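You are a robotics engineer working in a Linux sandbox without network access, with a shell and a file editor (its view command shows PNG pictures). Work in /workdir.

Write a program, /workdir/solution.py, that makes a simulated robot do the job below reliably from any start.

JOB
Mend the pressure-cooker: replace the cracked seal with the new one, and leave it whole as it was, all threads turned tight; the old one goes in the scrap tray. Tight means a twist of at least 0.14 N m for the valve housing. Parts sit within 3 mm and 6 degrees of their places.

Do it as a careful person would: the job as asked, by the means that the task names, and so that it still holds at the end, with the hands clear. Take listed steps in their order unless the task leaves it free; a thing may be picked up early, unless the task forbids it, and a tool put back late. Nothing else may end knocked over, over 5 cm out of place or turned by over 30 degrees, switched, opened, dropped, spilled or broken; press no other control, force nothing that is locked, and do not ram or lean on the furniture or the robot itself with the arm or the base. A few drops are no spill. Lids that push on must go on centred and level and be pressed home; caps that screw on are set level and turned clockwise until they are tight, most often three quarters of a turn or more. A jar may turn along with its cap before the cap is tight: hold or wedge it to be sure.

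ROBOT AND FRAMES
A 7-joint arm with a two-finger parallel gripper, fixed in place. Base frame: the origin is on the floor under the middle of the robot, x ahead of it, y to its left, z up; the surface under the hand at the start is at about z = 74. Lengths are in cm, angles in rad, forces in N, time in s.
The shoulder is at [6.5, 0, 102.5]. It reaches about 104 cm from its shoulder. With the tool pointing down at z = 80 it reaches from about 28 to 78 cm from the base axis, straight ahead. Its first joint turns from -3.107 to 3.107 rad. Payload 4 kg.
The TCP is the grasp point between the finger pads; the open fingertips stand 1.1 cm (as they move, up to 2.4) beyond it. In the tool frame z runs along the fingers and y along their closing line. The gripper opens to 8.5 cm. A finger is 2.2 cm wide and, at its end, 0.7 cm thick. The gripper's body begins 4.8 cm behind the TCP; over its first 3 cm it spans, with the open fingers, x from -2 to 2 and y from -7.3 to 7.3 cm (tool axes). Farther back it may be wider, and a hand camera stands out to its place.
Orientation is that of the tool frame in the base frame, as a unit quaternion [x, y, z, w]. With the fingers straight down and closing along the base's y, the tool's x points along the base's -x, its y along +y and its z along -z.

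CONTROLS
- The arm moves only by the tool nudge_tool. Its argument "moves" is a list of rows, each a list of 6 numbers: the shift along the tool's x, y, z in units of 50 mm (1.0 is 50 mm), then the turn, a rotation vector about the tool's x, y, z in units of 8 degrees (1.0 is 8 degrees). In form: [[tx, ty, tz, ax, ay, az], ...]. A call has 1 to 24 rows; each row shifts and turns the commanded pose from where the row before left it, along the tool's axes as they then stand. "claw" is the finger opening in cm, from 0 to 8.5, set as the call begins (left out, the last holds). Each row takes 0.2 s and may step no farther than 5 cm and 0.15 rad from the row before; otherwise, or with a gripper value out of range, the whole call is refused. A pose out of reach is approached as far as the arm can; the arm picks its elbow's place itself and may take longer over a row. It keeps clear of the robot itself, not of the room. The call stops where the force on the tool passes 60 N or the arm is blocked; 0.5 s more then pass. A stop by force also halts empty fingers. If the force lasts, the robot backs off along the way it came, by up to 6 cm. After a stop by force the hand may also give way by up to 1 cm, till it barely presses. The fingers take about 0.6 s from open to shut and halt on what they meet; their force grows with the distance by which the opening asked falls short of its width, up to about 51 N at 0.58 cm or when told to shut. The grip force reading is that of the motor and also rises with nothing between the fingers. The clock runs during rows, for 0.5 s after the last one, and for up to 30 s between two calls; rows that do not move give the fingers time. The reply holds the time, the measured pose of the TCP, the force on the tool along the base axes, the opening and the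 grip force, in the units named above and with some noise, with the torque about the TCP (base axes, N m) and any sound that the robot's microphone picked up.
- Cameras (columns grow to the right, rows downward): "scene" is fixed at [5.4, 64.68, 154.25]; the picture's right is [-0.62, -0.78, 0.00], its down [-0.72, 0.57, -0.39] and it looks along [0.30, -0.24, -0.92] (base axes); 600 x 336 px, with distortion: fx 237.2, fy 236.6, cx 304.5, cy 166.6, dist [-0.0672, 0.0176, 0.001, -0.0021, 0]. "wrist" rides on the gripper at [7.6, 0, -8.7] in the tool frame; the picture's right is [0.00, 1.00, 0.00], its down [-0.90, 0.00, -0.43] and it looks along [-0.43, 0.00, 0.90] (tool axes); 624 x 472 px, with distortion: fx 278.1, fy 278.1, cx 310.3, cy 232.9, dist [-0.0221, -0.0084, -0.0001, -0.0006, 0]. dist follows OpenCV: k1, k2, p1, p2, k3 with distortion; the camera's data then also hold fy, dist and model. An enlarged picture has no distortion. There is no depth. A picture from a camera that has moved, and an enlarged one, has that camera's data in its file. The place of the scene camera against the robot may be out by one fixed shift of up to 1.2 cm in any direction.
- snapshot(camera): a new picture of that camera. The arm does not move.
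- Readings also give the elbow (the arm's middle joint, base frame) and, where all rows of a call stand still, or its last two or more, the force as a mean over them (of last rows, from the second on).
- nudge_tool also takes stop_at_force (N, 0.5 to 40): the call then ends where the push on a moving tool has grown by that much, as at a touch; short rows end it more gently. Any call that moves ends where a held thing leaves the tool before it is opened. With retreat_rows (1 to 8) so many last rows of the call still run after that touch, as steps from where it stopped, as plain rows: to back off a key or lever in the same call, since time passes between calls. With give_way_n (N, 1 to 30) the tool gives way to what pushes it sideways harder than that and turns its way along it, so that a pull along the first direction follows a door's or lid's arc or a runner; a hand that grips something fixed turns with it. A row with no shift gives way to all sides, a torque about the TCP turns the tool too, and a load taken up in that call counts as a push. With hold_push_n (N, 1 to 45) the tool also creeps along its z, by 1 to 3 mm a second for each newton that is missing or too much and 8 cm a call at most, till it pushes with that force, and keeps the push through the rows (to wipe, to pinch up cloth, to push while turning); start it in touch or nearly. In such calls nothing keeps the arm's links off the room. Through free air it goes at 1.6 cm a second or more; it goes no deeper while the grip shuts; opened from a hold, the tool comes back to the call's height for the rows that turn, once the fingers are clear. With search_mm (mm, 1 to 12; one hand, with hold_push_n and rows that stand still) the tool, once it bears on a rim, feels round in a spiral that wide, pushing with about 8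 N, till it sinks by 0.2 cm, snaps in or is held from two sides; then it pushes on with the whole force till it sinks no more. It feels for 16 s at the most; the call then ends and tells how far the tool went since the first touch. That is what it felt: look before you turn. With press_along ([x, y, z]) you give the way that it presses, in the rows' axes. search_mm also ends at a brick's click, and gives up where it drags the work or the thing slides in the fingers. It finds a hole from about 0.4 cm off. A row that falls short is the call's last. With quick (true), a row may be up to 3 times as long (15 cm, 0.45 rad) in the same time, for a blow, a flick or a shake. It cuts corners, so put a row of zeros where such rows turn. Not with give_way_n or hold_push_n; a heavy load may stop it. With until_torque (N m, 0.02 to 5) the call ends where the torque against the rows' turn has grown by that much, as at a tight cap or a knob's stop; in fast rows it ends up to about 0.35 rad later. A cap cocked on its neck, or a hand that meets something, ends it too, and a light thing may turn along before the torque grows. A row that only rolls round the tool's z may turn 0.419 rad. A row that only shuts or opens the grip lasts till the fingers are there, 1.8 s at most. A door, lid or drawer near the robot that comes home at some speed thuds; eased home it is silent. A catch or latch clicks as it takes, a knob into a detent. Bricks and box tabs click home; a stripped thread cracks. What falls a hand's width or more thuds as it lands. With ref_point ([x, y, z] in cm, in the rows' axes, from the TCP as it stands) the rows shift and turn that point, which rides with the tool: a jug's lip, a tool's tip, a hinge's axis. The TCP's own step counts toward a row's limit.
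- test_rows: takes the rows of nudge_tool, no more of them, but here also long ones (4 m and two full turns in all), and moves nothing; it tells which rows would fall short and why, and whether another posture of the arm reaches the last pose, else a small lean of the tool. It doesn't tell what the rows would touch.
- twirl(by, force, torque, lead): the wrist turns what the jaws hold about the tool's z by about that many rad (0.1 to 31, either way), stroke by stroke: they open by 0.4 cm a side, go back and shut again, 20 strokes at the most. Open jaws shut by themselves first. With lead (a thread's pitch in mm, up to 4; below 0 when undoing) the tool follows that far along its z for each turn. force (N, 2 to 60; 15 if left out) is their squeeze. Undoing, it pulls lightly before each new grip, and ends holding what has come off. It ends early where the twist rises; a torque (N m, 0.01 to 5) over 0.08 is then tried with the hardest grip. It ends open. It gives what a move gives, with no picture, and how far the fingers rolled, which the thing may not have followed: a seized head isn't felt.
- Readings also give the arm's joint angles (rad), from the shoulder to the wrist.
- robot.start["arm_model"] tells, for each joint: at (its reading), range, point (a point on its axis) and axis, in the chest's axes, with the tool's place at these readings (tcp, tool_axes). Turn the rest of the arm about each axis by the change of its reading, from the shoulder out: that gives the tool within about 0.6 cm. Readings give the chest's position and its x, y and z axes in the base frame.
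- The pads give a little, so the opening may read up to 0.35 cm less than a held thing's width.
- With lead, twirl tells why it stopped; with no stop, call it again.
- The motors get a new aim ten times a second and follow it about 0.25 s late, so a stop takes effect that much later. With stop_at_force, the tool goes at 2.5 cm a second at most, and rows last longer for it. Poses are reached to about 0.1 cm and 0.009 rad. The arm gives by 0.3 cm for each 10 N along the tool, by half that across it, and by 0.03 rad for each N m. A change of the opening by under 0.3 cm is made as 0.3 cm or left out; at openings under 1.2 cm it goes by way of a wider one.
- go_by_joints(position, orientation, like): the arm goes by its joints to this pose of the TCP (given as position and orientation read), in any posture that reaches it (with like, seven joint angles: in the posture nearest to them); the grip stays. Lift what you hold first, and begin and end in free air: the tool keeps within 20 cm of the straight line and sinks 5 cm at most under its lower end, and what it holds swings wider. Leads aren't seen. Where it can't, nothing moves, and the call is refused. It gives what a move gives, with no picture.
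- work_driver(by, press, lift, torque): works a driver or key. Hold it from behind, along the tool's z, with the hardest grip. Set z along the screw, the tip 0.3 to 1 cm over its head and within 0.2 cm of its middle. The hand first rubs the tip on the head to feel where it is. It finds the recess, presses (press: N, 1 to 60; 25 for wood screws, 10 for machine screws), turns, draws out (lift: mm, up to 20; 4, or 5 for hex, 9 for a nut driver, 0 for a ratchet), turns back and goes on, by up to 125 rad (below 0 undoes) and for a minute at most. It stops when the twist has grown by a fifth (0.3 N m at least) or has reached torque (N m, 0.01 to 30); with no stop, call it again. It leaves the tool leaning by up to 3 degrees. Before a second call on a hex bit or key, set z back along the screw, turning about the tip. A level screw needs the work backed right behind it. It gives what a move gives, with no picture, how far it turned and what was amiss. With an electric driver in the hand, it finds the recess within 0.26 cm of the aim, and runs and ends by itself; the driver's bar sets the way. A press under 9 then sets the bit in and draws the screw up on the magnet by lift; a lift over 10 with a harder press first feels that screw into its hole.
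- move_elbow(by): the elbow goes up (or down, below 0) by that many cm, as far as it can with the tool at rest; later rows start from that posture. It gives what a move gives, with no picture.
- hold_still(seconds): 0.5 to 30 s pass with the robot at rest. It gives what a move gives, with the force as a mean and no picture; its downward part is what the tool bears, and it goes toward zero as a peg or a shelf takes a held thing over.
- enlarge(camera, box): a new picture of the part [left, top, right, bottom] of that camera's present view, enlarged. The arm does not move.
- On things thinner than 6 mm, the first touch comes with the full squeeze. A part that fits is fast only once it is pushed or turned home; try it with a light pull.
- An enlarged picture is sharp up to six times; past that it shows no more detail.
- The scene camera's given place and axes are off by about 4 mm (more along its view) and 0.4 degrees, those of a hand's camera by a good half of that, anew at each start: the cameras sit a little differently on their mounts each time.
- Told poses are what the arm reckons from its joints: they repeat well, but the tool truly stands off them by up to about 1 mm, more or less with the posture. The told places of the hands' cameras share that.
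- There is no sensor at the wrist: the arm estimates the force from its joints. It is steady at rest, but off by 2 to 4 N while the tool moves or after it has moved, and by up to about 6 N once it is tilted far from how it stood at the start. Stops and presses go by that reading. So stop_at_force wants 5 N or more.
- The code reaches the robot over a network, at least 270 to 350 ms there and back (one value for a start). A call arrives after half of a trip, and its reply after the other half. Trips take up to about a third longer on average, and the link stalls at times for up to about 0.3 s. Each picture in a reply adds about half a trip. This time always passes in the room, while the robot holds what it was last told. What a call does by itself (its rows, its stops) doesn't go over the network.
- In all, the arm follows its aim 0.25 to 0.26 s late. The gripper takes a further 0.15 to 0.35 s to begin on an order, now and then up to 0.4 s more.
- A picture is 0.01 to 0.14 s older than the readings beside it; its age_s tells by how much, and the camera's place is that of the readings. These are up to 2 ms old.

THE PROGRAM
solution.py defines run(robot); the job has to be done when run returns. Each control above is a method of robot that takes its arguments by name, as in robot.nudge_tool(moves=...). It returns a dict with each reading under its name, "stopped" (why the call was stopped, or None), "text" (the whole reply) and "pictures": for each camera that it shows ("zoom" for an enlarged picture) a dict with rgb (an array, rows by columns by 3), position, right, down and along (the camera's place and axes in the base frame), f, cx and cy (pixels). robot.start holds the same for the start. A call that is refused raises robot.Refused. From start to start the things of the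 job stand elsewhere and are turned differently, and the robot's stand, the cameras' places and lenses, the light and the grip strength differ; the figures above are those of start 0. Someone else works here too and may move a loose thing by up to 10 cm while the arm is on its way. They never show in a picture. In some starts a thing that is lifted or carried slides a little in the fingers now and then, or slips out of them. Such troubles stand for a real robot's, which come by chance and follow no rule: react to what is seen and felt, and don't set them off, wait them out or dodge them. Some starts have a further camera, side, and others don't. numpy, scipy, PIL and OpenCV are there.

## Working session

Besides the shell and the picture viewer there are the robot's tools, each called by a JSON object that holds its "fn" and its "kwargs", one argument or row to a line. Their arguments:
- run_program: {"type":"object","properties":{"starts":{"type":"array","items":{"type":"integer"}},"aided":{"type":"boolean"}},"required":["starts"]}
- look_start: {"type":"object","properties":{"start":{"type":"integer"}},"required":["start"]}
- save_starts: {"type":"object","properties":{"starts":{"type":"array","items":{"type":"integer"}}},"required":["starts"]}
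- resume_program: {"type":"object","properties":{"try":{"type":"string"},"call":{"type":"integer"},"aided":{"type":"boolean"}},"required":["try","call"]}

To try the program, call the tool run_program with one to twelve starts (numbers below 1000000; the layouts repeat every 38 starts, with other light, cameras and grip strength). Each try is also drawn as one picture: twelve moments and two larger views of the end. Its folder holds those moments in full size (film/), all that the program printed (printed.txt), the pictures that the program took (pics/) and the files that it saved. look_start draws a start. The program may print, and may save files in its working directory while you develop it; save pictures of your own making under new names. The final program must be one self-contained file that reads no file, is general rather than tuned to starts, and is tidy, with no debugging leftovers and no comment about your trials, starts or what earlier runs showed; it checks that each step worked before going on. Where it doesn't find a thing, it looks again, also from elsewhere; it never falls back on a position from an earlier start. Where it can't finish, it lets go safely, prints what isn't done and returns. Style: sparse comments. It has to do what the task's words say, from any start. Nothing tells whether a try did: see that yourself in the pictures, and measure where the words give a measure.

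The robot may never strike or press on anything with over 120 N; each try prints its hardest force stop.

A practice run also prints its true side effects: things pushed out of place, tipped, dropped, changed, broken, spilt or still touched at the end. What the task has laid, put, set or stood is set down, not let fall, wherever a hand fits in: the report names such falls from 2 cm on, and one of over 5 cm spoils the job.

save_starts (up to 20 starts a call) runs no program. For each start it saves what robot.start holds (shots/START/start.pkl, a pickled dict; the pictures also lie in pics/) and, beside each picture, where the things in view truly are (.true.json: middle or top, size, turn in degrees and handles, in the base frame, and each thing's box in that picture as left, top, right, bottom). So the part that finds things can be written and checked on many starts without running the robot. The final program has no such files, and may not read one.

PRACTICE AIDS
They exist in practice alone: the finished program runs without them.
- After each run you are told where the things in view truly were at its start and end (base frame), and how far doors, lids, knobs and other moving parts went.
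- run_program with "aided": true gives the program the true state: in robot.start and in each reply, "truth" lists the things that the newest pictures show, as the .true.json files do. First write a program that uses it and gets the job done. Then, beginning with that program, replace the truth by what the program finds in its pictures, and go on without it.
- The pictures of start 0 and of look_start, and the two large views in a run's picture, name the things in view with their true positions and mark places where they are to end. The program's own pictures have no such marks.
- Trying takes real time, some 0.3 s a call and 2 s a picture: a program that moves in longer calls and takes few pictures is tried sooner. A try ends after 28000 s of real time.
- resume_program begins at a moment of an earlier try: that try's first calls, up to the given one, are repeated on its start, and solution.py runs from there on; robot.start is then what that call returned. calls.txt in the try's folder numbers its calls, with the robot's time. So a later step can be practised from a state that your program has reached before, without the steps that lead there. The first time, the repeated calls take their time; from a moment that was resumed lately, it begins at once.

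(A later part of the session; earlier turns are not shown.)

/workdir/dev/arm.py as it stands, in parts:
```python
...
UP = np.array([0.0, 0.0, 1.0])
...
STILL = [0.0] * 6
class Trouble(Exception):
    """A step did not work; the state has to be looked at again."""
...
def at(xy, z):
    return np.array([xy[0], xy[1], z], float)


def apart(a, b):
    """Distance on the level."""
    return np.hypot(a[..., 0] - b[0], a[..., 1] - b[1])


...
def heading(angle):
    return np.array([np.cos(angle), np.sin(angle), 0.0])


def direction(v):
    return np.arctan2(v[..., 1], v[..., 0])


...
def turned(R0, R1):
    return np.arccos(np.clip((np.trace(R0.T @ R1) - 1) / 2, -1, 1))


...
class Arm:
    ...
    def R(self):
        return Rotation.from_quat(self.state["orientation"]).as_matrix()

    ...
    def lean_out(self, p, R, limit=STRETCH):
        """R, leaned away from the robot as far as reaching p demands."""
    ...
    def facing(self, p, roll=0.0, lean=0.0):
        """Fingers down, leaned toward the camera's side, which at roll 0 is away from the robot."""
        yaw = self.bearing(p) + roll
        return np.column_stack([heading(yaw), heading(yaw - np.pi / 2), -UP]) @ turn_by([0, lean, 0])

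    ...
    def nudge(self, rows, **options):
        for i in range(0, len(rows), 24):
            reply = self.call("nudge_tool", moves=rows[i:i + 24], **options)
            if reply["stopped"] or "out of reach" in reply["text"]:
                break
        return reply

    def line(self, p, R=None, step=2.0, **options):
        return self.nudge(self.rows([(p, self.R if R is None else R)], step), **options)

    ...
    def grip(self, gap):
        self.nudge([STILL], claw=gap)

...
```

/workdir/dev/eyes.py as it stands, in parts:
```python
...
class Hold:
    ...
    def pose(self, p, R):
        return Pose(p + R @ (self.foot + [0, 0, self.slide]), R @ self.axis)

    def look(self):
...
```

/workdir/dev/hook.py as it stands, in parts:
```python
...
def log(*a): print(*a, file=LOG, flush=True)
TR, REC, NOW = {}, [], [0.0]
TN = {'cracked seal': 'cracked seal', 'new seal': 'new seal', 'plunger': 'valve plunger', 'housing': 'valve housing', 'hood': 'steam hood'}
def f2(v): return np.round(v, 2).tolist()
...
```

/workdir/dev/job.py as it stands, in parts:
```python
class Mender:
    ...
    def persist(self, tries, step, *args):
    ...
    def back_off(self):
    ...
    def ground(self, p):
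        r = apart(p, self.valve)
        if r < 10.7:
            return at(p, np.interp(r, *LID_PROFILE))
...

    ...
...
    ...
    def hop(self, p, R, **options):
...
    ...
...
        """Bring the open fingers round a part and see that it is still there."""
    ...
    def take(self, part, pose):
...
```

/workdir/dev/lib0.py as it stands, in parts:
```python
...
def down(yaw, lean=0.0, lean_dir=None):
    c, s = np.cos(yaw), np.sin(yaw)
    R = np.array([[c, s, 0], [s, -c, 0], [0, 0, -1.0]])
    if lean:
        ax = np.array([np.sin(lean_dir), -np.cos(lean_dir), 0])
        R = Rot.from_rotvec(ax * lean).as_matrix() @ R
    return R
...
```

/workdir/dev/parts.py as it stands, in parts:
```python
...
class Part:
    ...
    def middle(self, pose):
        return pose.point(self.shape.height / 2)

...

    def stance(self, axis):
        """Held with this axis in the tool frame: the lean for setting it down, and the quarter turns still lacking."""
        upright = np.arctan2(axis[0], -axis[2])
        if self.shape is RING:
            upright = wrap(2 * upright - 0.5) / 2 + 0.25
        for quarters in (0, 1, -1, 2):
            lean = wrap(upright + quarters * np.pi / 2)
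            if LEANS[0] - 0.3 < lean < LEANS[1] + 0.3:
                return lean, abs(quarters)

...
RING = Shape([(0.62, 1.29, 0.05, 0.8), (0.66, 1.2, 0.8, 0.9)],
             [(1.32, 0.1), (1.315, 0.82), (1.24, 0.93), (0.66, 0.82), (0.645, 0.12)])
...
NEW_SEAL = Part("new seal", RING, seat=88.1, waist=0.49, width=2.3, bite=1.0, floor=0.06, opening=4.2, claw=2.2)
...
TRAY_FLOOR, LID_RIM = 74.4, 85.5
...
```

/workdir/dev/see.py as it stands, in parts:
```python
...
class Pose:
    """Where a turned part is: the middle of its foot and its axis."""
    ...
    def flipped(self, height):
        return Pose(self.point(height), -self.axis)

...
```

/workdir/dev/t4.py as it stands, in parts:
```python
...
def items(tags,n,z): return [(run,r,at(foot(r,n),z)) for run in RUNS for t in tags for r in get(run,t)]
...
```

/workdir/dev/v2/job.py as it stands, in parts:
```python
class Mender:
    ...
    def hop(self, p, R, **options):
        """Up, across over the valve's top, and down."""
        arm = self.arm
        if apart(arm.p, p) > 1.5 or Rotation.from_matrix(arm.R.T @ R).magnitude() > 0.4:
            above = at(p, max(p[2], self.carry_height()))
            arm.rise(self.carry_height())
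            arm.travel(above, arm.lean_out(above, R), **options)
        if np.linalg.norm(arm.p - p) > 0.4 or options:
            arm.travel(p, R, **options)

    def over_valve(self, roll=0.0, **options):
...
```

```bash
    def let_go(self):
        """Leave nothing in the hand, and the hand clear of everything."""
        self.back_off()
        if self.arm.hold:
            self.put_down(self.free_spot())
        self.arm.rise(104)

    # The work place

    def ground(self, p):
        r = apart(p, self.valve)
        if r < 10.7:
            return at(p, np.interp(r, *LID_PROFILE))
        inside = self.tray and cv2.pointPolygonTest(self.tray.corners, (float(p[0]), float(p[1])), False) > 0
        return at(p, TRAY_FLOOR if inside else TABLE)

    def on_valve(self, part, pose):
        middle = part.middle(pose)
        return apart(middle, self.valve) < 1.5 and middle[2] > SPIGOT_FOOT

    def others(self, part):
        """The middles and radii of the other loose parts."""
        return [(other.middle(pose), other.shape.radius) for other, pose in self.places.items()
                if other is not part and other not in self.stack]

    def occupied(self, points):
        """Which of these points may be inside the table, the cooker or another fixture."""
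        away, z = apart(points, self.valve), points[..., 2]
        by_handles = (away < 28) & (z < SPIGOT_TOP)
        borne = by_handles | ~self.room.free(points * [1, 1, 0] + TABLE * UP)
        cooker = (away < 12) & (z < np.interp(away, *LID_PROFILE)) | (away < 3.5) & (z < CLEAR - 1.5)
        return (z < TABLE) | cooker | (away > 12) & (z < TALLEST) & borne & ~self.room.free(points)

    def crowding(self, p, R, opening, part, pose):
        """How many points of the open hand may meet something on its way in."""
        tip = tip_reach(opening)
        fingers = [(x, side * (opening / 2 + out), tip - back) for x in (-1.3, 1.3) for side in (-1, 1)
                   for out, back in ((1.1, 1.3), (1.5, 3.0), (3.0, 4.5))]
        way = np.array([np.zeros(3), -6 * R[:, 2], 6 * (UP - R[:, 2])])
        points = p + np.r_[fingers, HAND] @ R.T + way[:, None]
        beside = apart(points, part.middle(pose)) > part.shape.radius + 0.7
        met = self.occupied(points) & (beside | (apart(points, self.valve) < 12))
        for middle, radius in self.others(part):
            met |= np.linalg.norm(points - middle, axis=-1) < max(1.3 * radius, 2.0) + 0.7
        return met.any(0).sum()

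    def free_spot(self):
        """A roomy place on the table for the held part, near the cooker and in easy reach."""
        arm, part = self.arm, self.arm.hold.part
        cells = at(self.valve, TABLE) + grid(70, 1.0)
        free = self.room.free(cells)
        for middle, radius in self.others(part):
            free &= apart(cells, middle) > radius
        room = ndimage.distance_transform_edt(free)
        away, reach = apart(cells, self.valve), apart(cells, arm.shoulder)
        short = [9.5 - room, 21 - away, reach - 64, 39 - reach, 30 * (np.abs(arm.bearing(cells)) - SIDE)]
        short += [8 - apart(cells, spot) for spot in self.bad_spots]
        lean, lacking = part.stance(arm.hold.axis)
        if lacking or not -0.1 < lean < 0.5:
            # Turning a part over takes the whole range of lean, and a free lane for the hand.
            short += [10 * (np.abs(reach - 53) - 0.7)]
            for along, weight in ((9, 1.0), (-11, 1.0), (-20, 0.3)):
                lane = cells - cells[0, 0] + along * (cells - arm.shoulder) / reach[..., None]
                short += [weight * (9 - ndimage.map_coordinates(room, [lane[..., 0], lane[..., 1]], order=1))]
        cost = away + 10 * np.maximum(short, 0).sum(0) + 1000 * (room < 4)
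        return cells.reshape(-1, 3)[cost.argmin()]

    # Moving about

    def carry_height(self):
        arm = self.arm
        return CLEAR - (arm.hold.lowest(arm.R) if arm.hold else -2.4)

    def hop(self, p, R, **options):
        """Up, across over whatever is in the way, and down."""
        arm = self.arm
        if apart(arm.p, p) > 1.5 or turned(arm.R, R) > 0.4:
            height = self.carry_height()
            way = np.linspace(at(arm.p, CLEAR), at(p, CLEAR), 12)[:, None] + circle(6, 8)
            if self.occupied(way).sum() > 6:
                height += TALLEST - CLEAR
            above = at(p, max(p[2], height))
            arm.rise(height)
            arm.travel(above, arm.lean_out(above, R), **{k: v for k, v in options.items() if k == "claw"})
        if np.linalg.norm(arm.p - p) > 0.4 or turned(arm.R, R) > 0.02 or options:
            arm.travel(p, R, **options)

    def over_valve(self, roll=0.0, **options):
        arm, p = self.arm, at(self.valve, 96.5)
        arm.rise(p[2])
        self.hop(p, arm.lean_out(p, arm.facing(p, roll), STRETCH + 0.7), **options)
        arm.nudge([STILL])

    def hover(self, grip):
        self.hop(grip.p - 6 * grip.R[:, 2], grip.R, claw=grip.opening, **({"stop_at_force": 12} if grip.crowded else {}))
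        self.arm.nudge([STILL])

    # Looking

    def survey(self, bearing, reach, height):
        """Look down on the table from high up. Returns the picture, and whether the cooker is in it."""
        arm = self.arm
        arm.rise(TALLEST + 3)
        if abs(arm.bearing(arm.p)) > SIDE:
            p = at(arm.shoulder + apart(arm.p, arm.shoulder) * heading(0.9 * np.sign(arm.p[1])), arm.p[2])
            arm.swing_to(p, arm.lean_out(p, arm.facing(p)))
        p = at(arm.shoulder + reach * heading(bearing), height)
        arm.swing_to(p, arm.lean_out(p, arm.facing(p, lean=0.25)))
        arm.nudge([STILL], **({} if arm.hold else {"claw": 8.5}))
        view = self.eyes.picture()
        lid = spot_lid([view], arm.shoulder)
        if lid.score > 0.55 and (self.valve is None or apart(lid.foot, self.valve) > 1.5):
            self.valve = at(refine(view, LID, lid, leeway(0.3), grains=(0.3,)).foot, 0)
        tray, whole = spot_tray(view)
        if whole or not self.tray:
            self.tray = tray
        self.room.add(view, p if self.valve is None else self.valve)
        return view, lid.score > 0.55

    def survey_round(self, near):
        bearing = np.clip(self.arm.bearing(near), 0.05 - SIDE, SIDE - 0.05)
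        for aside, reach, height in ((0, 52, 114), (-0.45, 52, 114), (0.45, 52, 114), (0, 76, 108), (0, 40, 112),
                                     (-0.9, 52, 114), (0.9, 52, 114)):
            if abs(bearing + aside) < SIDE:
                yield self.survey(bearing + aside, reach, height)

    def find_cooker(self):
        cameras = self.arm.robot.start["pictures"]
        fixed = [View(self.arm.call("snapshot", camera=name)["pictures"][name]) for name in cameras if name != "wrist"]
        near = spot_lid(fixed, self.arm.shoulder).foot if self.valve is None else self.valve
        if not any(found for _, found in self.survey_round(near)):
            raise Trouble("the cooker is not to be seen")
        for view in fixed:
            self.room.add(view, self.valve)

    def calibrate(self):
        """Find the camera's true place on the hand from three views of the hood."""
        equations, seen = [], []
        self.eyes.shift = np.zeros(3)
        for roll in (-1.9, 1.9, 0.0):
            guess = Pose(at(self.valve, HOOD.seat))
            self.over_valve(roll)
            view = self.eyes.zoom(HOOD.shape.hull(guess, 1.8))
            rough = best_fit(view, HOOD.shape, [Pose(guess.foot + z * UP) for z in (0, -0.4, 0.4)], 1.6,
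                             leeway(0.15, 0.2))
            pose = refine(view, HOOD.shape, rough, leeway(0.05, 0.1), grains=(0.04, 0.02))
            if pose.score < GOOD:
                self.find_cooker()
                raise Trouble("the hood is not where it seemed")
            equations.append(np.hstack([-view.R, np.eye(3)[:, :2]]))
            seen.append(pose.foot - HOOD.seat * UP)
            if len(seen) == 1:
                self.valve = at(pose.foot, 0)
        equations, seen = np.vstack(equations), np.concatenate(seen)
        solution = np.linalg.lstsq(equations, seen, rcond=None)[0]
        if np.abs(equations @ solution - seen).max() > 0.15:
            raise Trouble("the views of the hood disagree")
        self.eyes.shift, self.valve = solution[:3], at(solution[3:], 0)

    def hide_behind_valve(self, view, middle):
        below = valve_shape(self.stack)
        view.blockers.append(lambda points: below.holds(Pose(at(middle, SPIGOT_FOOT)), points))

    @staticmethod
    def genuine(view, part, pose, least=GOOD):
        """A good fit, and for a seal the right colour."""
        if part.shape is RING and pose.score > least:
            points = RING.skin().outline(pose, view, 1500)[0]
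            if len(points) < 10:
                return False
            red, green, _ = np.median(view.colours(points), 0)
            return green < 0.9 * red and (green < 0.55 * red) == (part is NEW_SEAL)
        return pose.score > least

    def examine(self, part, guesses, span, slack):
        """The part's pose in a close picture, or None if it is not there."""
        view = self.eyes.zoom(np.concatenate([part.shape.hull(guess, span) for guess in guesses]))
        if self.on_valve(part, guesses[0]):
            self.hide_behind_valve(view, self.valve)
        pose = best_fit(view, part.shape, guesses, span, slack)
        return pose if self.genuine(view, part, pose) else None

    def examine_place(self, part, place, span):
        """Look for the part about this place, in any attitude."""
        if apart(place, self.valve) < 2.0:
            half, axes = part.shape.height / 2, [UP, *(unit(UP + lean) for lean in circle(0.35, 6))]
            guesses = [Pose(at(self.valve, z + half) - half * axis, axis)
                       for z in np.arange(part.seat, part.seat + 2.5, 0.6) for axis in axes]
        else:
            guesses = part.rests(self.ground(place), circle(1.0, 20))
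        return self.examine(part, guesses, span, leeway(0.15, 0.2, 0.08, 0.1))

    def examine_seated(self, part, span):
        """Fit the whole valve with this part on it. Returns the part's own pose, or None if it is not there."""
        shape, guess = valve_shape([*self.stack, part]), Pose(at(self.valve, SPIGOT_FOOT))
        view = self.eyes.zoom(shape.hull(guess, span))
        middle = at(best_fit(view, shape, [guess], span, leeway(0.1)).foot, 0)
        self.hide_behind_valve(view, middle)
        seated = Pose(at(middle, part.seat))
        tight = refine(view, part.shape, seated, leeway(0.025), (0.03, 0.02))
        loose = refine(view, part.shape, seated, leeway(0.05, 0.15, 0.03), (0.05, 0.03, 0.02))
        near = loose.tilt < 0.1 and np.abs(part.middle(loose) - part.middle(seated)).max() < 0.26
        if self.genuine(view, part, loose, GOOD - 0.08) and (near or tight.score > loose.score - 0.05):
            self.valve = middle
            return seated
        return None

    def at_rest(self, part, pose):
        """The exact pose of a part that seems to rest on its seat, the table or the tray's floor, else None."""
        if part.shape is RING and pose.axis[2] < 0:
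            pose = pose.flipped(RING.height)
        if self.on_valve(part, pose):
            return Pose(at(self.valve, part.seat)) if pose.tilt < 0.1 and abs(pose.foot[2] - part.seat) < 0.2 else None
        middle = part.middle(pose)
        floor = self.ground(middle)
        rest = max(part.rests(floor, [heading(direction(pose.axis))]), key=lambda rest: rest.axis @ pose.axis)
        level = floor[2] < LID_RIM and abs(part.middle(rest)[2] - middle[2]) < 1.2
        return rest if level and rest.axis @ pose.axis > 0.95 else None

    def review(self, part, pose, span):
        """Look again at a part whose pose is roughly known."""
        rest = self.at_rest(part, pose)
        if rest and self.on_valve(part, rest):
            return self.examine_seated(part, span)
        guesses = [rest or pose]
        if part in (HOUSING, HOOD) and not self.on_valve(part, pose):
            guesses.append(guesses[0].flipped(part.shape.height))
        yaw = 0.08 if abs(pose.axis[2]) < 0.8 else 0.0
        return self.examine(part, guesses, span, leeway(0.1, yaw=yaw) if rest else leeway(0.1, 0.15, 0.06, yaw))

    def search(self, part, mistaken=()):
        """Look for a part on the table, in the tray and on the cooker, from one side after another."""
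        near = self.places[part].foot if part in self.places else self.valve
        taken = [middle for middle, _ in self.others(part)]
        for view, _ in self.survey_round(near):
            suspects = [(place, 1.8) for place in self.room.oddments(view, near)
                        if apart(place, self.valve) > 10.7 and all(apart(place, other) > 1.2 for other in taken)][:8]
            suspects.insert(1, (self.valve, 0.5))
            suspects += [(self.valve + way, 4.0) for way in circle(6.5, 6)]
            suspects += [(self.tray.middle, 5.5)] if self.tray else []
            for place, span in suspects:
                pose = self.examine_place(part, place, span) if view.shows(self.ground(place)) else None
                if pose and all(apart(part.middle(pose), other) > 1.2 for other in [*taken, *mistaken]):
                    return pose
        raise Trouble(f"the {part.name} is not to be seen")

    def find(self, part):
        """Hover over a part and see exactly where it is."""
        mistaken = []
        for attempt in range(7):
            guess = self.at_rest(part, self.places[part]) or self.places[part]
            if self.on_valve(part, guess):
                self.over_valve(claw=part.opening)
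            else:
                self.hover(self.grasp(part, guess))
            pose = self.review(part, guess, 1.5)
            if pose and apart(pose.foot, guess.foot) < 0.8 and pose.axis @ guess.axis > 0.95:
                self.places[part] = pose
                return pose
            pose = pose or self.examine_place(part, part.middle(guess), 2.5)
            if not pose and attempt:
                mistaken.append(part.middle(guess))
            self.places[part] = pose or self.search(part, mistaken)
        raise Trouble(f"the {part.name} does not show clearly")

    def sight_valve(self, height):
        """With a part in hand, see where the valve is from a little way back."""
        arm, shape = self.arm, valve_shape(self.stack)
        for _ in range(3):
            back = self.valve - 3.0 * heading(arm.bearing(self.valve))
            self.hop(*self.carrying_to(at(back, height)))
            arm.nudge([STILL])
            guess = Pose(at(self.valve, SPIGOT_FOOT))
            view = self.eyes.zoom(shape.hull(guess, 1.0))
            held = arm.hold.pose(view.p, view.R)
            view.blockers.append(lambda points: arm.hold.part.shape.holds(held, points))
            pose = best_fit(view, shape, [guess], 1.2, leeway(0.1))
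            if pose.score < GOOD - 0.1:
                self.find_cooker()
                continue
            self.valve = at(pose.foot, 0)
            if apart(pose.foot, guess.foot) < 0.6:
                return
        raise Trouble("the valve does not look as it should")

    def sight_tray(self):
        for attempt in range(4):
            if not self.tray or attempt == 2:
                self.tray = None
                if not any(self.tray for _ in self.survey_round(self.valve)):
                    break
            self.hop(*self.eyes.vantage(self.tray.middle, 32))
            self.tray, whole = spot_tray(self.eyes.picture())
            if whole:
                return self.tray.middle
        raise Trouble("the scrap tray is not to be seen")

    def in_tray(self, pose):
        if OLD_SEAL.middle(pose)[2] > TRAY_FLOOR + 1.8:
            return False
        around = at(pose.foot, TRAY_FLOOR) + circle(2.2)
        hue, colour, _ = self.eyes.zoom(around).hues(around).T
        return np.mean((np.abs(hue - 26) < 10) & (colour > 90)) > 0.6

    # Taking and putting

    def grasp(self, part, pose):
        """The best grip: one with room for the hand, from which the part can be stood up."""
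        arm, mounted = self.arm, self.on_valve(part, pose)
        rolls, leans = np.arange(-6, 7) * 0.4, np.linspace(*LEANS, 33)
        if mounted:
            rolls, leans = [0.0], np.arange(0, 0.7, 0.02)
        elif abs(pose.axis[2]) < 0.8:
            along = direction(pose.axis) - arm.bearing(pose.foot)
            rolls = [roll for roll in wrap(along + np.array([0, np.pi])) if abs(roll) < 2.7]
        above_valve, options = at(self.valve, CLEAR + 2.7), []
        for roll in rolls:
            for lean in leans:
                R = arm.facing(pose.foot, roll, lean)
                later, lacking = part.stance(pose.axis @ R)
                ready = not lacking and -0.3 < later < 0.7 and arm.reaches(
                    above_valve, arm.facing(above_valve, 0, later), STRETCH + 0.7)
                cost = 10 * abs(roll) + 20 * abs(lean) + 3 * min(turned(R, arm.R), 1) + 30 * (not ready)
                options.append((cost + 100 * lacking + 80 * abs(later - np.clip(later, *LEANS)), R, ready))
        # Pulling upward far out takes more than the shoulder has, unless the hand leans outward.
        limit = 60 if mounted and part not in (PLUNGER, HOUSING) else STRETCH
        support = part.seat if mounted else self.ground(part.middle(pose))[2]
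        best, least = None, np.inf
        for cost, R, ready in sorted(options, key=lambda option: option[0]):
            if cost >= least:
                break
            p, width = part.pinch(pose, R, support, 0.5 if mounted else 1.1)
            if arm.reaches(p, R, limit) and arm.reaches(p - 6 * R[:, 2], R, STRETCH + 0.7) and arm.stretch(p, R) > 27:
                opening = max(part.opening, width + 1.6)
                crowding = 0 if mounted else self.crowding(p, R, opening, part, pose)
                failures = sum(apart(bad.p, p) < 3 and turned(bad.R, R) < 0.5 for bad in self.bad_grips)
                cost += 12 * crowding + 30 * failures * (not mounted)
                if cost < least:
                    best, least = Grip(p, R, width, opening, ready, crowding > 0), cost
        if not best:
            raise Trouble(f"the {part.name} is out of reach")
        return best

    def follow(self):
        """Make sure of the held part, and of how it sits in the fingers."""
        arm = self.arm
        if not arm.holding():
            raise Trouble(f"the {arm.hold.part.name} has slipped out")
        return arm.hold.follow()

    def reach_round(self, part, pose, grip):
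        """Bring the open fingers round a part and see that it is still there."""
        arm = self.arm
        if self.on_valve(part, pose):
            self.hop(at(grip.p, arm.p[2]), grip.R)
        elif turned(arm.R, grip.R) > 0.1:
            self.hover(grip)
        if not arm.line(grip.p, grip.R, step=0.5, stop_at_force=12)["stopped"]:
            arm.settle(grip.p, grip.R, 0.1)
        elif np.linalg.norm(arm.p - grip.p) > 0.5:
            self.bad_grips.append(grip)
            raise Trouble(f"something is in the way of the {part.name}")
        seen = self.review(part, pose, 0.6)
        if not seen or seen.axis @ pose.axis < 0.9:
            raise Trouble(f"the {part.name} is not between the fingers")
        if apart(seen.foot, pose.foot) > 0.15:
            arm.settle(arm.p + at(seen.foot - pose.foot, 0), grip.R, 0.1)
        self.places[part] = seen
        return seen

    def close(self, part, width, claw):
        arm, opening = self.arm, arm_gap(self.arm)
        arm.grip(claw)
        if not arm.holding() or abs(arm.gap - width) > 0.45:
            arm.grip(opening)
            raise Trouble(f"the fingers missed the {part.name}")

    def pull(self, **options):
        """Draw the held part up off the valve. If it is still fast, go back down and return False."""
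        arm = self.arm
        start, burden = arm.p, arm.burden()
        fast = arm.line(start + 1.5 * UP, step=0.15, **options)["stopped"] or arm.burden() > burden + 9
        self.follow()
        if not fast and arm.p[2] - start[2] - arm.hold.slide > 0.7:
            return True
        arm.line(start + max(arm.hold.slide, 0) * UP, step=0.3, stop_at_force=30)
        arm.hold = None
        return False

    def take(self, part, pose):
        arm, mounted, grip = self.arm, self.on_valve(part, pose), self.grasp(part, pose)
        pose = self.reach_round(part, pose, grip)
        if mounted and part is HOUSING:
            self.unscrew(pose.foot[2])
        else:
            self.close(part, grip.width, min(part.claw, 1.9) if mounted else part.claw)
            arm.hold = Hold(part, pose, self.eyes)
            if mounted and not self.pull():
                raise Trouble(f"the {part.name} does not come off")
        arm.rise(self.carry_height() if mounted else arm.p[2] + 3)
        self.follow()

    def carrying_to(self, foot):
        """The tool pose that stands the held part upright with its foot here."""
        arm = self.arm
        R = arm.facing(foot, lean=arm.hold.part.stance(arm.hold.axis)[0])
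        return foot - arm.hold.pose(np.zeros(3), R).foot, R

    def lower(self, height):
        """Let the held part down till it bears. Returns how far above that height it is then."""
        arm, hold = self.arm, self.arm.hold
        for _ in range(2):
            arm.line(at(arm.p, height - 0.8 - hold.lowest(arm.R)), step=0.3, stop_at_force=6)
            self.follow()
            above = arm.p[2] + hold.lowest(arm.R) - height
            if above < 0.3:
                break
        return above

    def release(self, rise):
        arm, hold = self.arm, self.arm.hold
        self.places[hold.part], arm.hold = hold.pose(arm.p, arm.R), None
        arm.grip(arm.gap + 1.6)
        arm.rise(arm.p[2] + rise)

    def put_down(self, spot, leans=LEANS):
        arm, hold, part = self.arm, self.arm.hold, self.arm.hold.part
        R = arm.facing(spot, lean=np.clip(part.stance(hold.axis)[0], *leans))
        R = arm.lean_out(spot + 6 * UP, R)
        p = at(spot - part.middle(hold.pose(np.zeros(3), R)), spot[2] - hold.lowest(R))
        self.hop(p + 3 * UP, R)
        self.follow()
        arm.line(at(p, spot[2] + 0.7 - hold.lowest(R)), R, step=0.5, stop_at_force=10)
        if self.lower(spot[2]) > 1.9:
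            self.bad_spots.append(spot)
            raise Trouble(f"the {part.name} met something above the table")
        self.release(6)
        pose = self.places[part]
        self.places[part] = max(part.rests(at(part.middle(pose), spot[2]), [heading(direction(pose.axis))]),
                                key=lambda rest: rest.axis @ pose.axis + (part.shape is RING) * rest.axis[2] * 2)

    def clear_away(self, part):
        """Bring the cracked seal into the tray, or another part to stand ready on the table, from wherever it is."""
        for _ in range(6):
            if self.arm.hold and part is OLD_SEAL:
                self.put_down(self.sight_tray(), (0.0, 0.5))
            elif self.arm.hold:
                self.put_down(self.free_spot())
            pose = self.find(part)
            if part is OLD_SEAL and self.in_tray(pose):
                return pose
            standing = pose.tilt < 0.1 and pose.foot[2] < TRAY_FLOOR + 0.3
            if part is not OLD_SEAL and standing and self.grasp(part, pose).ready:
                return pose
            self.take(part, pose)
        raise Trouble(f"the {part.name} does not stay where it is put")

    def check_scrap(self):
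        if not self.arm.hold:
            self.hop(*self.eyes.vantage(self.places[OLD_SEAL].foot, 34))
            pose = self.examine(OLD_SEAL, [self.places[OLD_SEAL]], 2.0, leeway(0.1, 0.1))
            if pose and self.in_tray(pose):
                return
        self.scrapped = False
        self.clear_away(OLD_SEAL)
        self.scrapped = True

    # The valve

    def regrip(self, roll):
        """Open, swing the wrist back, and take the housing again."""
        arm = self.arm
        arm.grip(5.2)
        arm.roll(arm.roll_now() - roll)
        arm.settle(at(self.valve, 90.4), arm.facing(self.valve, roll))
        self.close(HOUSING, HOUSING.width, 0.0)

    def unscrew(self, height):
        for _ in range(12):
            self.regrip(-STROKE / 2)
            self.arm.roll(-STROKE, lead=PITCH)
            height = min(height + PITCH * STROKE / (2 * np.pi), THREAD_START + 0.1)
            if height > THREAD_START:
                self.arm.hold = Hold(HOUSING, Pose(at(self.valve, height)), self.eyes)
                if self.pull(stop_at_force=7):
                    return
        raise Trouble("the housing does not come undone")

    def screw(self):
        """Turn the housing till the twist rises, and again rises at once."""
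        arm, angle, stop = self.arm, 0.0, -np.inf
        self.regrip(STROKE / 2)
        while angle < 30:
            if arm.roll_now() < 0.7 - STROKE / 2:
                self.regrip(STROKE / 2)
            before, near_end = arm.roll_now(), angle > 13
            reply = arm.roll(min(before + STROKE / 2, 2.8 if near_end else STROKE), 0.12 if near_end else 0.24,
                             PITCH, until_torque=0.3)
            angle += max(before - arm.roll_now(), 0.05)
            if reply["stopped"] and angle - stop < 0.6:
                break
            stop = angle if reply["stopped"] else -np.inf
        arm.grip(HOUSING.opening)
        if not 15 < angle < 30:
            raise Trouble("the housing does not get tight" if angle > 15 else "the housing jams on its thread")

    def press(self, gap, top, force):
        """Push straight down with the fingertips. Returns the height at which they came to bear."""
        arm = self.arm
        p = at(self.valve, top + tip_reach(gap) + 0.35)
        R = arm.lean_out(p, arm.facing(p), STRETCH + 0.9)
        arm.line(p + 0.5 * UP, R, claw=gap)
        arm.settle(p, R)
        for push in (12, force):
            # The arm gives way outward under load; pressing a little inward makes up for it.
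            arm.nudge([STILL] * 8, hold_push_n=push, press_along=[-0.15, 0.0, 1.0])
        height = arm.p[2] - tip_reach(gap)
        arm.rise(96)
        return height

    def offer(self, part, rest):
        """Carry the held part to the valve and let it down to where it rests by itself."""
        arm, top = self.arm, SPIGOT_FOOT + valve_shape(self.stack).height
        self.sight_valve(max(top + 1.5, 92.5))
        for height in (top + 1.5, top + 0.4):
            if not self.follow() or abs(arm.hold.slide) > 0.9:
                raise Trouble(f"the {part.name} has shifted in the fingers")
            p, R = self.carrying_to(at(self.valve, height))
            arm.line(p, R)
        arm.settle(p, R, 0.05)
        if part is NEW_SEAL:
            self.follow()
            arm.line(self.carrying_to(at(self.valve, rest))[0], R, stop_at_force=8)
        elif self.lower(rest) > 0.35:
            raise Trouble(f"the {part.name} does not go down onto the valve")

    def seat_seal(self):
        self.release(3)
        perched = self.examine(NEW_SEAL, [Pose(at(self.valve, SPIGOT_TOP - 0.25))], 0.5, leeway(0.1, 0.2, 0.1))
        if not perched or perched.tilt > 0.3 or apart(NEW_SEAL.middle(perched), self.valve) > 0.5:
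            raise Trouble("the new seal does not sit on the spigot")
        top = perched.point(RING.height)[2] + perched.tilt
        if not any(self.press(1.5, top, 42) < NEW_SEAL.seat + 1.2 for _ in range(2)):
            raise Trouble("the new seal does not go home")

    def seat_hood(self):
        self.release(5)
        self.arm.heard = ""
        for force in (42, 45):
            self.press(3.0, HOOD.seat + HOOD.shape.height + 0.2, force)
            if "snap" in self.arm.heard:
                return
        raise Trouble("the hood did not click")

    def confirm(self, part):
        """Count the part as fitted if it is seen on its seat."""
        self.over_valve(claw=max(part.opening, 5.0))
        if not self.examine_seated(part, 1.5):
            raise Trouble(f"the {part.name} is not seated")
        self.stack.append(part)

    def fit_next(self):
        part = FITTING_ORDER[len(self.stack)]
        pose = self.clear_away(part)
        if self.shaken and part is HOUSING:
            # The plunger only rests on its seat, so a mishap may have knocked it off.
            self.confirm(self.stack.pop())
            pose = self.find(part)
        self.shaken = False
        self.take(part, pose)
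        self.offer(part, {NEW_SEAL: SPIGOT_TOP - 0.15, HOUSING: THREAD_START}.get(part, part.seat))
        if part is NEW_SEAL:
            self.seat_seal()
        elif part is PLUNGER:
            self.release(3)
        elif part is HOUSING:
            self.arm.hold, self.places[part] = None, Pose(at(self.valve, part.seat))
            self.screw()
        else:
            self.seat_hood()
        self.confirm(part)
        self.shaken = False


def run(robot):
    mender = Mender(robot)
    for step in (mender.work, lambda: mender.persist(4, mender.let_go)):
        try:
            step()
        except Trouble as trouble:
            print(f"Stopped: {trouble}.")
    if not mender.scrapped:
        print("Not done: the cracked seal is not in the scrap tray.")
    for part in FITTING_ORDER:
        if part not in mender.stack:
            print(f"Not done: the {part.name} has not been fitted.")
EOF
sed -i 's/arm, opening = self.arm, arm_gap(self.arm)/arm, opening = self.arm, min(self.arm.gap, 8.5)/' job.py
python3 - <<'EOF'
s=open('/workdir/dev/hook.py').read()
s=s.replace("put_down unscrew screw press offer fit check_seat check_scrap","put_down unscrew screw press offer fit_next confirm check_scrap")
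s=s.replace("'examine examine_seated grasp free_spot in_tray'","'examine examine_seated grasp free_spot in_tray pull'")
s=s.replace("more = f'tray={f2(self.tray)}'","more = ''")
s=s.replace("if name == 'grasp': out_ = [out[0], np.array(self.arm.split(*out)[1]), np.linalg.norm(self.arm.split(*out)[0])]; more = ' '.join(map(show, out_))",
 "if name == 'grasp': more = f'{f2(out.p)} roll={self.arm.split(out.p, out.R)[1]:.2f} lean={np.arcsin(out.R[2, 0]):.2f} w={out.width:.1f} ready={int(out.ready)} crowded={int(out.crowded)}'")
open('/workdir/dev/hook.py','w').write(s)
EOF
./dv.sh; wc -l arm.py see.py parts.py eyes.py job.py
```

```text
  232 arm.py
  211 see.py
  101 parts.py
  144 eyes.py
  644 job.py
 1332 total
```

```bash
cd /workdir/dev && cat > ed.py <<'EOF'
def sub(f, pairs):
    s=open('/workdir/dev/'+f).read()
    for a,b in pairs:
        assert s.count(a)==1,(f,a,s.count(a))
        s=s.replace(a,b)
    open('/workdir/dev/'+f,'w').write(s)
EOF
python3 - <<'EOF'
from ed import sub
sub('job.py',[
('''    def hop(self, p, R, **options):
        """Up, across over whatever is in the way, and down."""
        arm = self.arm
''','''    def hop(self, p, R, gently=False, **options):
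        """Up, across over whatever is in the way, and down."""
        arm = self.arm
'''),
('''arm.lean_out(above, R), **{k: v for k, v in options.items() if k == "claw"})
''','''arm.lean_out(above, R), **options)
        if gently:
            options["stop_at_force"] = 12
'''),
('''        self.hop(grip.p - 6 * grip.R[:, 2], grip.R, claw=grip.opening, **({"stop_at_force": 12} if grip.crowded else {}))
        self.arm.nudge([STILL])
''','''        self.bad_grips.append(grip)
        self.hop(grip.p - 6 * grip.R[:, 2], grip.R, grip.crowded, claw=grip.opening)
        self.bad_grips.pop()
        self.arm.nudge([STILL])
'''),
('''        elif turned(arm.R, grip.R) > 0.1:''','''        elif turned(arm.R, grip.R) > 0.1 or apart(arm.p + 6 * grip.R[:, 2], grip.p) > 0.5:'''),
('''            self.bad_grips.append(grip)
            raise Trouble(f"something''','''            raise Trouble(f"something'''),
('''        pose = self.reach_round(part, pose, grip)
''','''        self.bad_grips.append(grip)
        pose = self.reach_round(part, pose, grip)
'''),
('''                raise Trouble(f"the {part.name} does not come off")
''','''                raise Trouble(f"the {part.name} does not come off")
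        self.bad_grips.pop()
'''),
('cost + 100 * lacking','cost + 40 * lacking'),
('''        pose = self.places[part]
        self.places[part] = max(part.rests(at(part.middle(pose), spot[2]), [heading(direction(pose.axis))]),
                                key=lambda rest: rest.axis @ pose.axis + (part.shape is RING) * rest.axis[2] * 2)
''','''        self.places[part] = part.nearest_rest(self.places[part], spot[2])
'''),
('''        if part.shape is RING and pose.axis[2] < 0:
            pose = pose.flipped(RING.height)
        if self.on_valve''','''        if self.on_valve'''),
('''        floor = self.ground(middle)
        rest = max(part.rests(floor, [heading(direction(pose.axis))]), key=lambda rest: rest.axis @ pose.axis)
        level = floor[2] < LID_RIM and''','''        floor = self.ground(middle)[2]
        rest = part.nearest_rest(pose, floor)
        level = floor < LID_RIM and'''),
])
sub('parts.py',[
('''    def stance(self''','''    def nearest_rest(self, pose, floor):
        rests = self.rests(at(self.middle(pose), floor), [heading(direction(pose.axis))])
        return max(rests, key=lambda rest: rest.axis @ pose.axis)

    def stance(self'''),
])
sub('eyes.py',[
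('''        return Pose(p + R @ (self.foot + [0, 0, self.slide]), R @ self.axis)
''','''        pose = Pose(p + R @ (self.foot + [0, 0, self.slide]), R @ self.axis)
        return pose.flipped(RING.height) if self.part.shape is RING and pose.axis[2] < 0 else pose
'''),
])
EOF
cat > x2.py <<'EOF'


def drops(self, part, n):
    arm = self.arm
    for i in range(n):
        try:
            self.take(part, self.persist(8, self.clear_away, part))
            spot = self.free_spot()
            p = spot + RNG.uniform(6, 15) * UP
            self.hop(p, arm.lean_out(p, arm.facing(p, RNG.uniform(-1.5, 1.5), RNG.uniform(0.5, 1.05))))
            arm.hold = None
            arm.line(p + 4 * heading(RNG.uniform(0, 6.3)), step=1.0, claw=8.0)
            self.places[part] = Pose(self.ground(arm.p))
            t0 = NOW[0]; log(f'## DROP {part.name} t={t0} at {f2(p)}')
            self.back_off()
            self.persist(8, self.clear_away, part)
            log(f'## STOOD {part.name} in {NOW[0] - t0:.0f}s tilt={TR[TN[part.name]].get("tilt")}')
        except Trouble as e:
            log(f'## FAILED {part.name} {e}'); self.persist(3, self.let_go); return


def work(self):
    global RNG
    RNG = np.random.default_rng(int(abs(self.arm.state['pictures']['wrist']['f']) * 1000))
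    self.persist(3, self.find_cooker)
    self.persist(4, self.calibrate)
    self.places[NEW_SEAL] = self.persist(2, self.search, NEW_SEAL)
    for n in (2, 2, 2):
        part = self.stack.pop()
        self.places[part] = Pose(at(self.valve, part.seat))
        self.persist(8, self.clear_away, part)
        drops(self, part, n)
    drops(self, NEW_SEAL, 1)
Mender.work = work
_print = print
def print(*a): log('## PRINT', *a) if not str(a[0]).startswith(('Trying', 'Not done')) else None
EOF
./dv.sh x2.py
```

```text
(no output)
```

{"fn": "run_program", "kwargs": {
  "starts": [12,13,14,15,16,17],
  "aided": true
}}

```text
start 12: the program crashed; ended at 0 s after 0 calls; force stops 0; side effects: none; picture: runs/026_start12/film.png
truly, at the start (base frame, cm): pressure cooker middle [25.8, 65.5, 81.7], turned 119.0 degrees; new seal middle [45.8, 41.3, 74.4], turned 83.0 degrees; steam hood middle [28.3, 61.1, 89.2], turned 119.0 degrees; cooker scrap top [62.1, 50.0, 74.4], turned -28.0 degrees
truly, at the end (base frame, cm): pressure cooker middle [25.8, 65.5, 81.7], turned 119.0 degrees; new seal middle [45.8, 41.3, 74.4], turned 83.0 degrees; steam hood middle [28.3, 61.1, 89.2], turned 119.0 degrees; cooker scrap top [62.1, 50.0, 74.4], turned -28.0 degrees
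Traceback (most recent call last):
  File "solution.py", line 1405, in run
    try: _run(robot)
         ~~~~^^^^^^^
  File "solution.py", line 1331, in run
    step()
    ~~~~^^
  File "solution.py", line 1432, in work
    self.persist(3, self.find_cooker)
    ~~~~~~~~~~~~^^^^^^^^^^^^^^^^^^^^^
  File "solution.py", line 725, in persist
    return step(*args)
  File "solution.py", line 1384, in wrapper
    if entry: log(f'# t={NOW[0]} {name}', *map(show, a))
              ~~~^^^^^^^^^^^^^^^^^^^^^^^^^^^^^^^^^^^^^^^
  File "solution.py", line 1343, in log
    def log(*a): print(*a, file=LOG, flush=True)
                 ~~~~~^^^^^^^^^^^^^^^^^^^^^^^^^^
TypeError: print() got an unexpected keyword argument 'file'

During handling of the above exception, another exception occurred:

Traceback (most recent call last):
  File "solution.py", line 1406, in run
    except Exception: log('## CRASH', traceback.format_exc()); print('CRASH', traceback.format_exc()[-600:])
                      ~~~^^^^^^^^^^^^^^^^^^^^^^^^^^^^^^^^^^^^
  File "solution.py", line 1343, in log
    def log(*a): print(*a, file=LOG, flush=True)
                 ~~~~~^^^^^^^^^^^^^^^^^^^^^^^^^^
TypeError: print() got an unexpected keyword argument 'file'

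During handling of the above exception, another exception occurred:

Traceback (most recent call last):
  File "solution.py", line 1407, in run
    finally: log('## END', NOW[0]); pickle.dump(REC, open('rec.pkl', 'wb'))
             ~~~^^^^^^^^^^^^^^^^^^
  File "solution.py", line 1343, in log
    def log(*a): print(*a, file=LOG, flush=True)
                 ~~~~~^^^^^^^^^^^^^^^^^^^^^^^^^^
TypeError: print() got an unexpected keyword argument 'file'

start 13: the program crashed; ended at 0 s after 0 calls; force stops 0; side effects: none; picture: runs/026_start13/film.png
truly, at the start (base frame, cm): pressure cooker middle [22.0, 64.1, 81.7], turned 94.0 degrees; new seal middle [37.0, 38.2, 74.4], turned -179.0 degrees; valve plunger middle [22.3, 59.1, 91.1], turned 94.0 degrees; steam hood middle [22.3, 59.1, 89.2], turned 94.0 degrees; cooker scrap top [47.7, 46.1, 74.4], turned -45.0 degrees
truly, at the end (base frame, cm): pressure cooker middle [22.0, 64.1, 81.7], turned 94.0 degrees; new seal middle [37.0, 38.2, 74.4], turned -179.0 degrees; valve plunger middle [22.3, 59.1, 91.1], turned 94.0 degrees; steam hood middle [22.3, 59.1, 89.2], turned 94.0 degrees; cooker scrap top [47.7, 46.1, 74.4], turned -45.0 degrees
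Traceback (most recent call last):
  File "solution.py", line 1405, in run
    try: _run(robot)
         ~~~~^^^^^^^
  File "solution.py", line 1331, in run
    step()
    ~~~~^^
  File "solution.py", line 1432, in work
    self.persist(3, self.find_cooker)
    ~~~~~~~~~~~~^^^^^^^^^^^^^^^^^^^^^
  File "solution.py", line 725, in persist
    return step(*args)
  File "solution.py", line 1384, in wrapper
    if entry: log(f'# t={NOW[0]} {name}', *map(show, a))
              ~~~^^^^^^^^^^^^^^^^^^^^^^^^^^^^^^^^^^^^^^^
  File "solution.py", line 1343, in log
    def log(*a): print(*a, file=LOG, flush=True)
                 ~~~~~^^^^^^^^^^^^^^^^^^^^^^^^^^
TypeError: print() got an unexpected keyword argument 'file'

During handling of the above exception, another exception occurred:

Traceback (most recent call last):
  File "solution.py", line 1406, in run
    except Exception: log('## CRASH', traceback.format_exc()); print('CRASH', traceback.format_exc()[-600:])
                      ~~~^^^^^^^^^^^^^^^^^^^^^^^^^^^^^^^^^^^^
  File "solution.py", line 1343, in log
    def log(*a): print(*a, file=LOG, flush=True)
                 ~~~~~^^^^^^^^^^^^^^^^^^^^^^^^^^
TypeError: print() got an unexpected keyword argument 'file'

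During handling of the above exception, another exception occurred:

Traceback (most recent call last):
  File "solution.py", line 1407, in run
    finally: log('## END', NOW[0]); pickle.dump(REC, open('rec.pkl', 'wb'))
             ~~~^^^^^^^^^^^^^^^^^^
  File "solution.py", line 1343, in log
    def log(*a): print(*a, file=LOG, flush=True)
                 ~~~~~^^^^^^^^^^^^^^^^^^^^^^^^^^
TypeError: print() got an unexpected keyword argument 'file'

start 14: the program crashed; ended at 0 s after 0 calls; force stops 0; side effects: none; picture: runs/026_start14/film.png
truly, at the start (base frame, cm): pressure cooker middle [42.3, 63.3, 81.7], turned 49.0 degrees; new seal middle [51.1, 33.4, 74.4], turned -31.0 degrees; valve plunger middle [39.0, 59.6, 91.1], turned 49.0 degrees; steam hood middle [39.0, 59.6, 89.2], turned 49.0 degrees; cooker scrap top [61.5, 44.6, 74.4], turned -19.0 degrees
truly, at the end (base frame, cm): pressure cooker middle [42.3, 63.3, 81.7], turned 49.0 degrees; new seal middle [51.1, 33.4, 74.4], turned -31.0 degrees; valve plunger middle [39.0, 59.6, 91.1], turned 49.0 degrees; steam hood middle [39.0, 59.6, 89.2], turned 49.0 degrees; cooker scrap top [61.5, 44.6, 74.4], turned -19.0 degrees
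Traceback (most recent call last):
  File "solution.py", line 1405, in run
    try: _run(robot)
         ~~~~^^^^^^^
  File "solution.py", line 1331, in run
    step()
    ~~~~^^
  File "solution.py", line 1432, in work
    self.persist(3, self.find_cooker)
    ~~~~~~~~~~~~^^^^^^^^^^^^^^^^^^^^^
  File "solution.py", line 725, in persist
    return step(*args)
  File "solution.py", line 1384, in wrapper
    if entry: log(f'# t={NOW[0]} {name}', *map(show, a))
              ~~~^^^^^^^^^^^^^^^^^^^^^^^^^^^^^^^^^^^^^^^
  File "solution.py", line 1343, in log
    def log(*a): print(*a, file=LOG, flush=True)
                 ~~~~~^^^^^^^^^^^^^^^^^^^^^^^^^^
TypeError: print() got an unexpected keyword argument 'file'

During handling of the above exception, another exception occurred:

Traceback (most recent call last):
  File "solution.py", line 1406, in run
    except Exception: log('## CRASH', traceback.format_exc()); print('CRASH', traceback.format_exc()[-600:])
                      ~~~^^^^^^^^^^^^^^^^^^^^^^^^^^^^^^^^^^^^
  File "solution.py", line 1343, in log
    def log(*a): print(*a, file=LOG, flush=True)
                 ~~~~~^^^^^^^^^^^^^^^^^^^^^^^^^^
TypeError: print() got an unexpected keyword argument 'file'

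During handling of the above exception, another exception occurred:

Traceback (most recent call last):
  File "solution.py", line 1407, in run
    finally: log('## END', NOW[0]); pickle.dump(REC, open('rec.pkl', 'wb'))
             ~~~^^^^^^^^^^^^^^^^^^
  File "solution.py", line 1343, in log
    def log(*a): print(*a, file=LOG, flush=True)
                 ~~~~~^^^^^^^^^^^^^^^^^^^^^^^^^^
TypeError: print() got an unexpected keyword argument 'file'

start 15: the program crashed; ended at 0 s after 0 calls; force stops 0; side effects: none; picture: runs/026_start15/film.png
truly, at the start (base frame, cm): pressure cooker middle [42.5, 58.2, 81.7], turned 69.0 degrees; new seal middle [68.1, 35.8, 74.4], turned -128.0 degrees; valve plunger middle [40.7, 53.5, 91.1], turned 69.0 degrees; steam hood middle [40.7, 53.5, 89.2], turned 69.0 degrees; cooker scrap top [75.4, 47.8, 74.4], turned -35.0 degrees
truly, at the end (base frame, cm): pressure cooker middle [42.5, 58.2, 81.7], turned 69.0 degrees; new seal middle [68.1, 35.8, 74.4], turned -128.0 degrees; valve plunger middle [40.7, 53.5, 91.1], turned 69.0 degrees; steam hood middle [40.7, 53.5, 89.2], turned 69.0 degrees; cooker scrap top [75.4, 47.8, 74.4], turned -35.0 degrees
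Traceback (most recent call last):
  File "solution.py", line 1405, in run
    try: _run(robot)
         ~~~~^^^^^^^
  File "solution.py", line 1331, in run
    step()
    ~~~~^^
  File "solution.py", line 1432, in work
    self.persist(3, self.find_cooker)
    ~~~~~~~~~~~~^^^^^^^^^^^^^^^^^^^^^
  File "solution.py", line 725, in persist
    return step(*args)
  File "solution.py", line 1384, in wrapper
    if entry: log(f'# t={NOW[0]} {name}', *map(show, a))
              ~~~^^^^^^^^^^^^^^^^^^^^^^^^^^^^^^^^^^^^^^^
  File "solution.py", line 1343, in log
    def log(*a): print(*a, file=LOG, flush=True)
                 ~~~~~^^^^^^^^^^^^^^^^^^^^^^^^^^
TypeError: print() got an unexpected keyword argument 'file'

During handling of the above exception, another exception occurred:

Traceback (most recent call last):
  File "solution.py", line 1406, in run
    except Exception: log('## CRASH', traceback.format_exc()); print('CRASH', traceback.format_exc()[-600:])
                      ~~~^^^^^^^^^^^^^^^^^^^^^^^^^^^^^^^^^^^^
  File "solution.py", line 1343, in log
    def log(*a): print(*a, file=LOG, flush=True)
                 ~~~~~^^^^^^^^^^^^^^^^^^^^^^^^^^
TypeError: print() got an unexpected keyword argument 'file'

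During handling of the above exception, another exception occurred:

Traceback (most recent call last):
  File "solution.py", line 1407, in run
    finally: log('## END', NOW[0]); pickle.dump(REC, open('rec.pkl', 'wb'))
             ~~~^^^^^^^^^^^^^^^^^^
  File "solution.py", line 1343, in log
    def log(*a): print(*a, file=LOG, flush=True)
                 ~~~~~^^^^^^^^^^^^^^^^^^^^^^^^^^
TypeError: print() got an unexpected keyword argument 'file'

start 16: the program crashed; ended at 0 s after 0 calls; force stops 0; side effects: none; picture: runs/026_start16/film.png
truly, at the start (base frame, cm): pressure cooker middle [33.7, 56.7, 81.7], turned 82.0 degrees; new seal middle [52.8, 30.5, 74.4], turned 171.0 degrees; steam hood middle [33.1, 51.8, 89.2], turned 82.0 degrees; cooker scrap top [64.2, 42.1, 74.4], turned -134.0 degrees
truly, at the end (base frame, cm): pressure cooker middle [33.7, 56.7, 81.7], turned 82.0 degrees; new seal middle [52.8, 30.5, 74.4], turned 171.0 degrees; steam hood middle [33.1, 51.8, 89.2], turned 82.0 degrees; cooker scrap top [64.2, 42.1, 74.4], turned -134.0 degrees
Traceback (most recent call last):
  File "solution.py", line 1405, in run
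    try: _run(robot)
         ~~~~^^^^^^^
  File "solution.py", line 1331, in run
    step()
    ~~~~^^
  File "solution.py", line 1432, in work
    self.persist(3, self.find_cooker)
    ~~~~~~~~~~~~^^^^^^^^^^^^^^^^^^^^^
  File "solution.py", line 725, in persist
    return step(*args)
  File "solution.py", line 1384, in wrapper
    if entry: log(f'# t={NOW[0]} {name}', *map(show, a))
              ~~~^^^^^^^^^^^^^^^^^^^^^^^^^^^^^^^^^^^^^^^
  File "solution.py", line 1343, in log
    def log(*a): print(*a, file=LOG, flush=True)
                 ~~~~~^^^^^^^^^^^^^^^^^^^^^^^^^^
TypeError: print() got an unexpected keyword argument 'file'

During handling of the above exception, another exception occurred:

Traceback (most recent call last):
  File "solution.py", line 1406, in run
    except Exception: log('## CRASH', traceback.format_exc()); print('CRASH', traceback.format_exc()[-600:])
                      ~~~^^^^^^^^^^^^^^^^^^^^^^^^^^^^^^^^^^^^
  File "solution.py", line 1343, in log
    def log(*a): print(*a, file=LOG, flush=True)
                 ~~~~~^^^^^^^^^^^^^^^^^^^^^^^^^^
TypeError: print() got an unexpected keyword argument 'file'

During handling of the above exception, another exception occurred:

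Traceback (most recent call last):
  File "solution.py", line 1407, in run
    finally: log('## END', NOW[0]); pickle.dump(REC, open('rec.pkl', 'wb'))
             ~~~^^^^^^^^^^^^^^^^^^
  File "solution.py", line 1343, in log
    def log(*a): print(*a, file=LOG, flush=True)
                 ~~~~~^^^^^^^^^^^^^^^^^^^^^^^^^^
TypeError: print() got an unexpected keyword argument 'file'

start 17: the program crashed; ended at 0 s after 0 calls; force stops 0; side effects: none; picture: runs/026_start17/film.png
truly, at the start (base frame, cm): pressure cooker middle [39.3, 56.8, 81.7], turned 116.0 degrees; new seal middle [58.0, 29.0, 74.4], turned 83.0 degrees; valve plunger middle [41.4, 52.3, 91.1], turned 116.0 degrees; steam hood middle [41.4, 52.3, 89.2], turned 116.0 degrees; cooker scrap top [67.5, 33.5, 74.4], turned -30.0 degrees
truly, at the end (base frame, cm): pressure cooker middle [39.3, 56.8, 81.7], turned 116.0 degrees; new seal middle [58.0, 29.0, 74.4], turned 83.0 degrees; valve plunger middle [41.4, 52.3, 91.1], turned 116.0 degrees; steam hood middle [41.4, 52.3, 89.2], turned 116.0 degrees; cooker scrap top [67.5, 33.5, 74.4], turned -30.0 degrees
Traceback (most recent call last):
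  File "solution.py", line 1405, in run
    try: _run(robot)
         ~~~~^^^^^^^
  File "solution.py", line 1331, in run
    step()
    ~~~~^^
  File "solution.py", line 1432, in work
    self.persist(3, self.find_cooker)
    ~~~~~~~~~~~~^^^^^^^^^^^^^^^^^^^^^
  File "solution.py", line 725, in persist
    return step(*args)
  File "solution.py", line 1384, in wrapper
    if entry: log(f'# t={NOW[0]} {name}', *map(show, a))
              ~~~^^^^^^^^^^^^^^^^^^^^^^^^^^^^^^^^^^^^^^^
  File "solution.py", line 1343, in log
    def log(*a): print(*a, file=LOG, flush=True)
                 ~~~~~^^^^^^^^^^^^^^^^^^^^^^^^^^
TypeError: print() got an unexpected keyword argument 'file'

During handling of the above exception, another exception occurred:

Traceback (most recent call last):
  File "solution.py", line 1406, in run
    except Exception: log('## CRASH', traceback.format_exc()); print('CRASH', traceback.format_exc()[-600:])
                      ~~~^^^^^^^^^^^^^^^^^^^^^^^^^^^^^^^^^^^^
  File "solution.py", line 1343, in log
    def log(*a): print(*a, file=LOG, flush=True)
                 ~~~~~^^^^^^^^^^^^^^^^^^^^^^^^^^
TypeError: print() got an unexpected keyword argument 'file'

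During handling of the above exception, another exception occurred:

Traceback (most recent call last):
  File "solution.py", line 1407, in run
    finally: log('## END', NOW[0]); pickle.dump(REC, open('rec.pkl', 'wb'))
             ~~~^^^^^^^^^^^^^^^^^^
  File "solution.py", line 1343, in log
    def log(*a): print(*a, file=LOG, flush=True)
                 ~~~~~^^^^^^^^^^^^^^^^^^^^^^^^^^
TypeError: print() got an unexpected keyword argument 'file'
```

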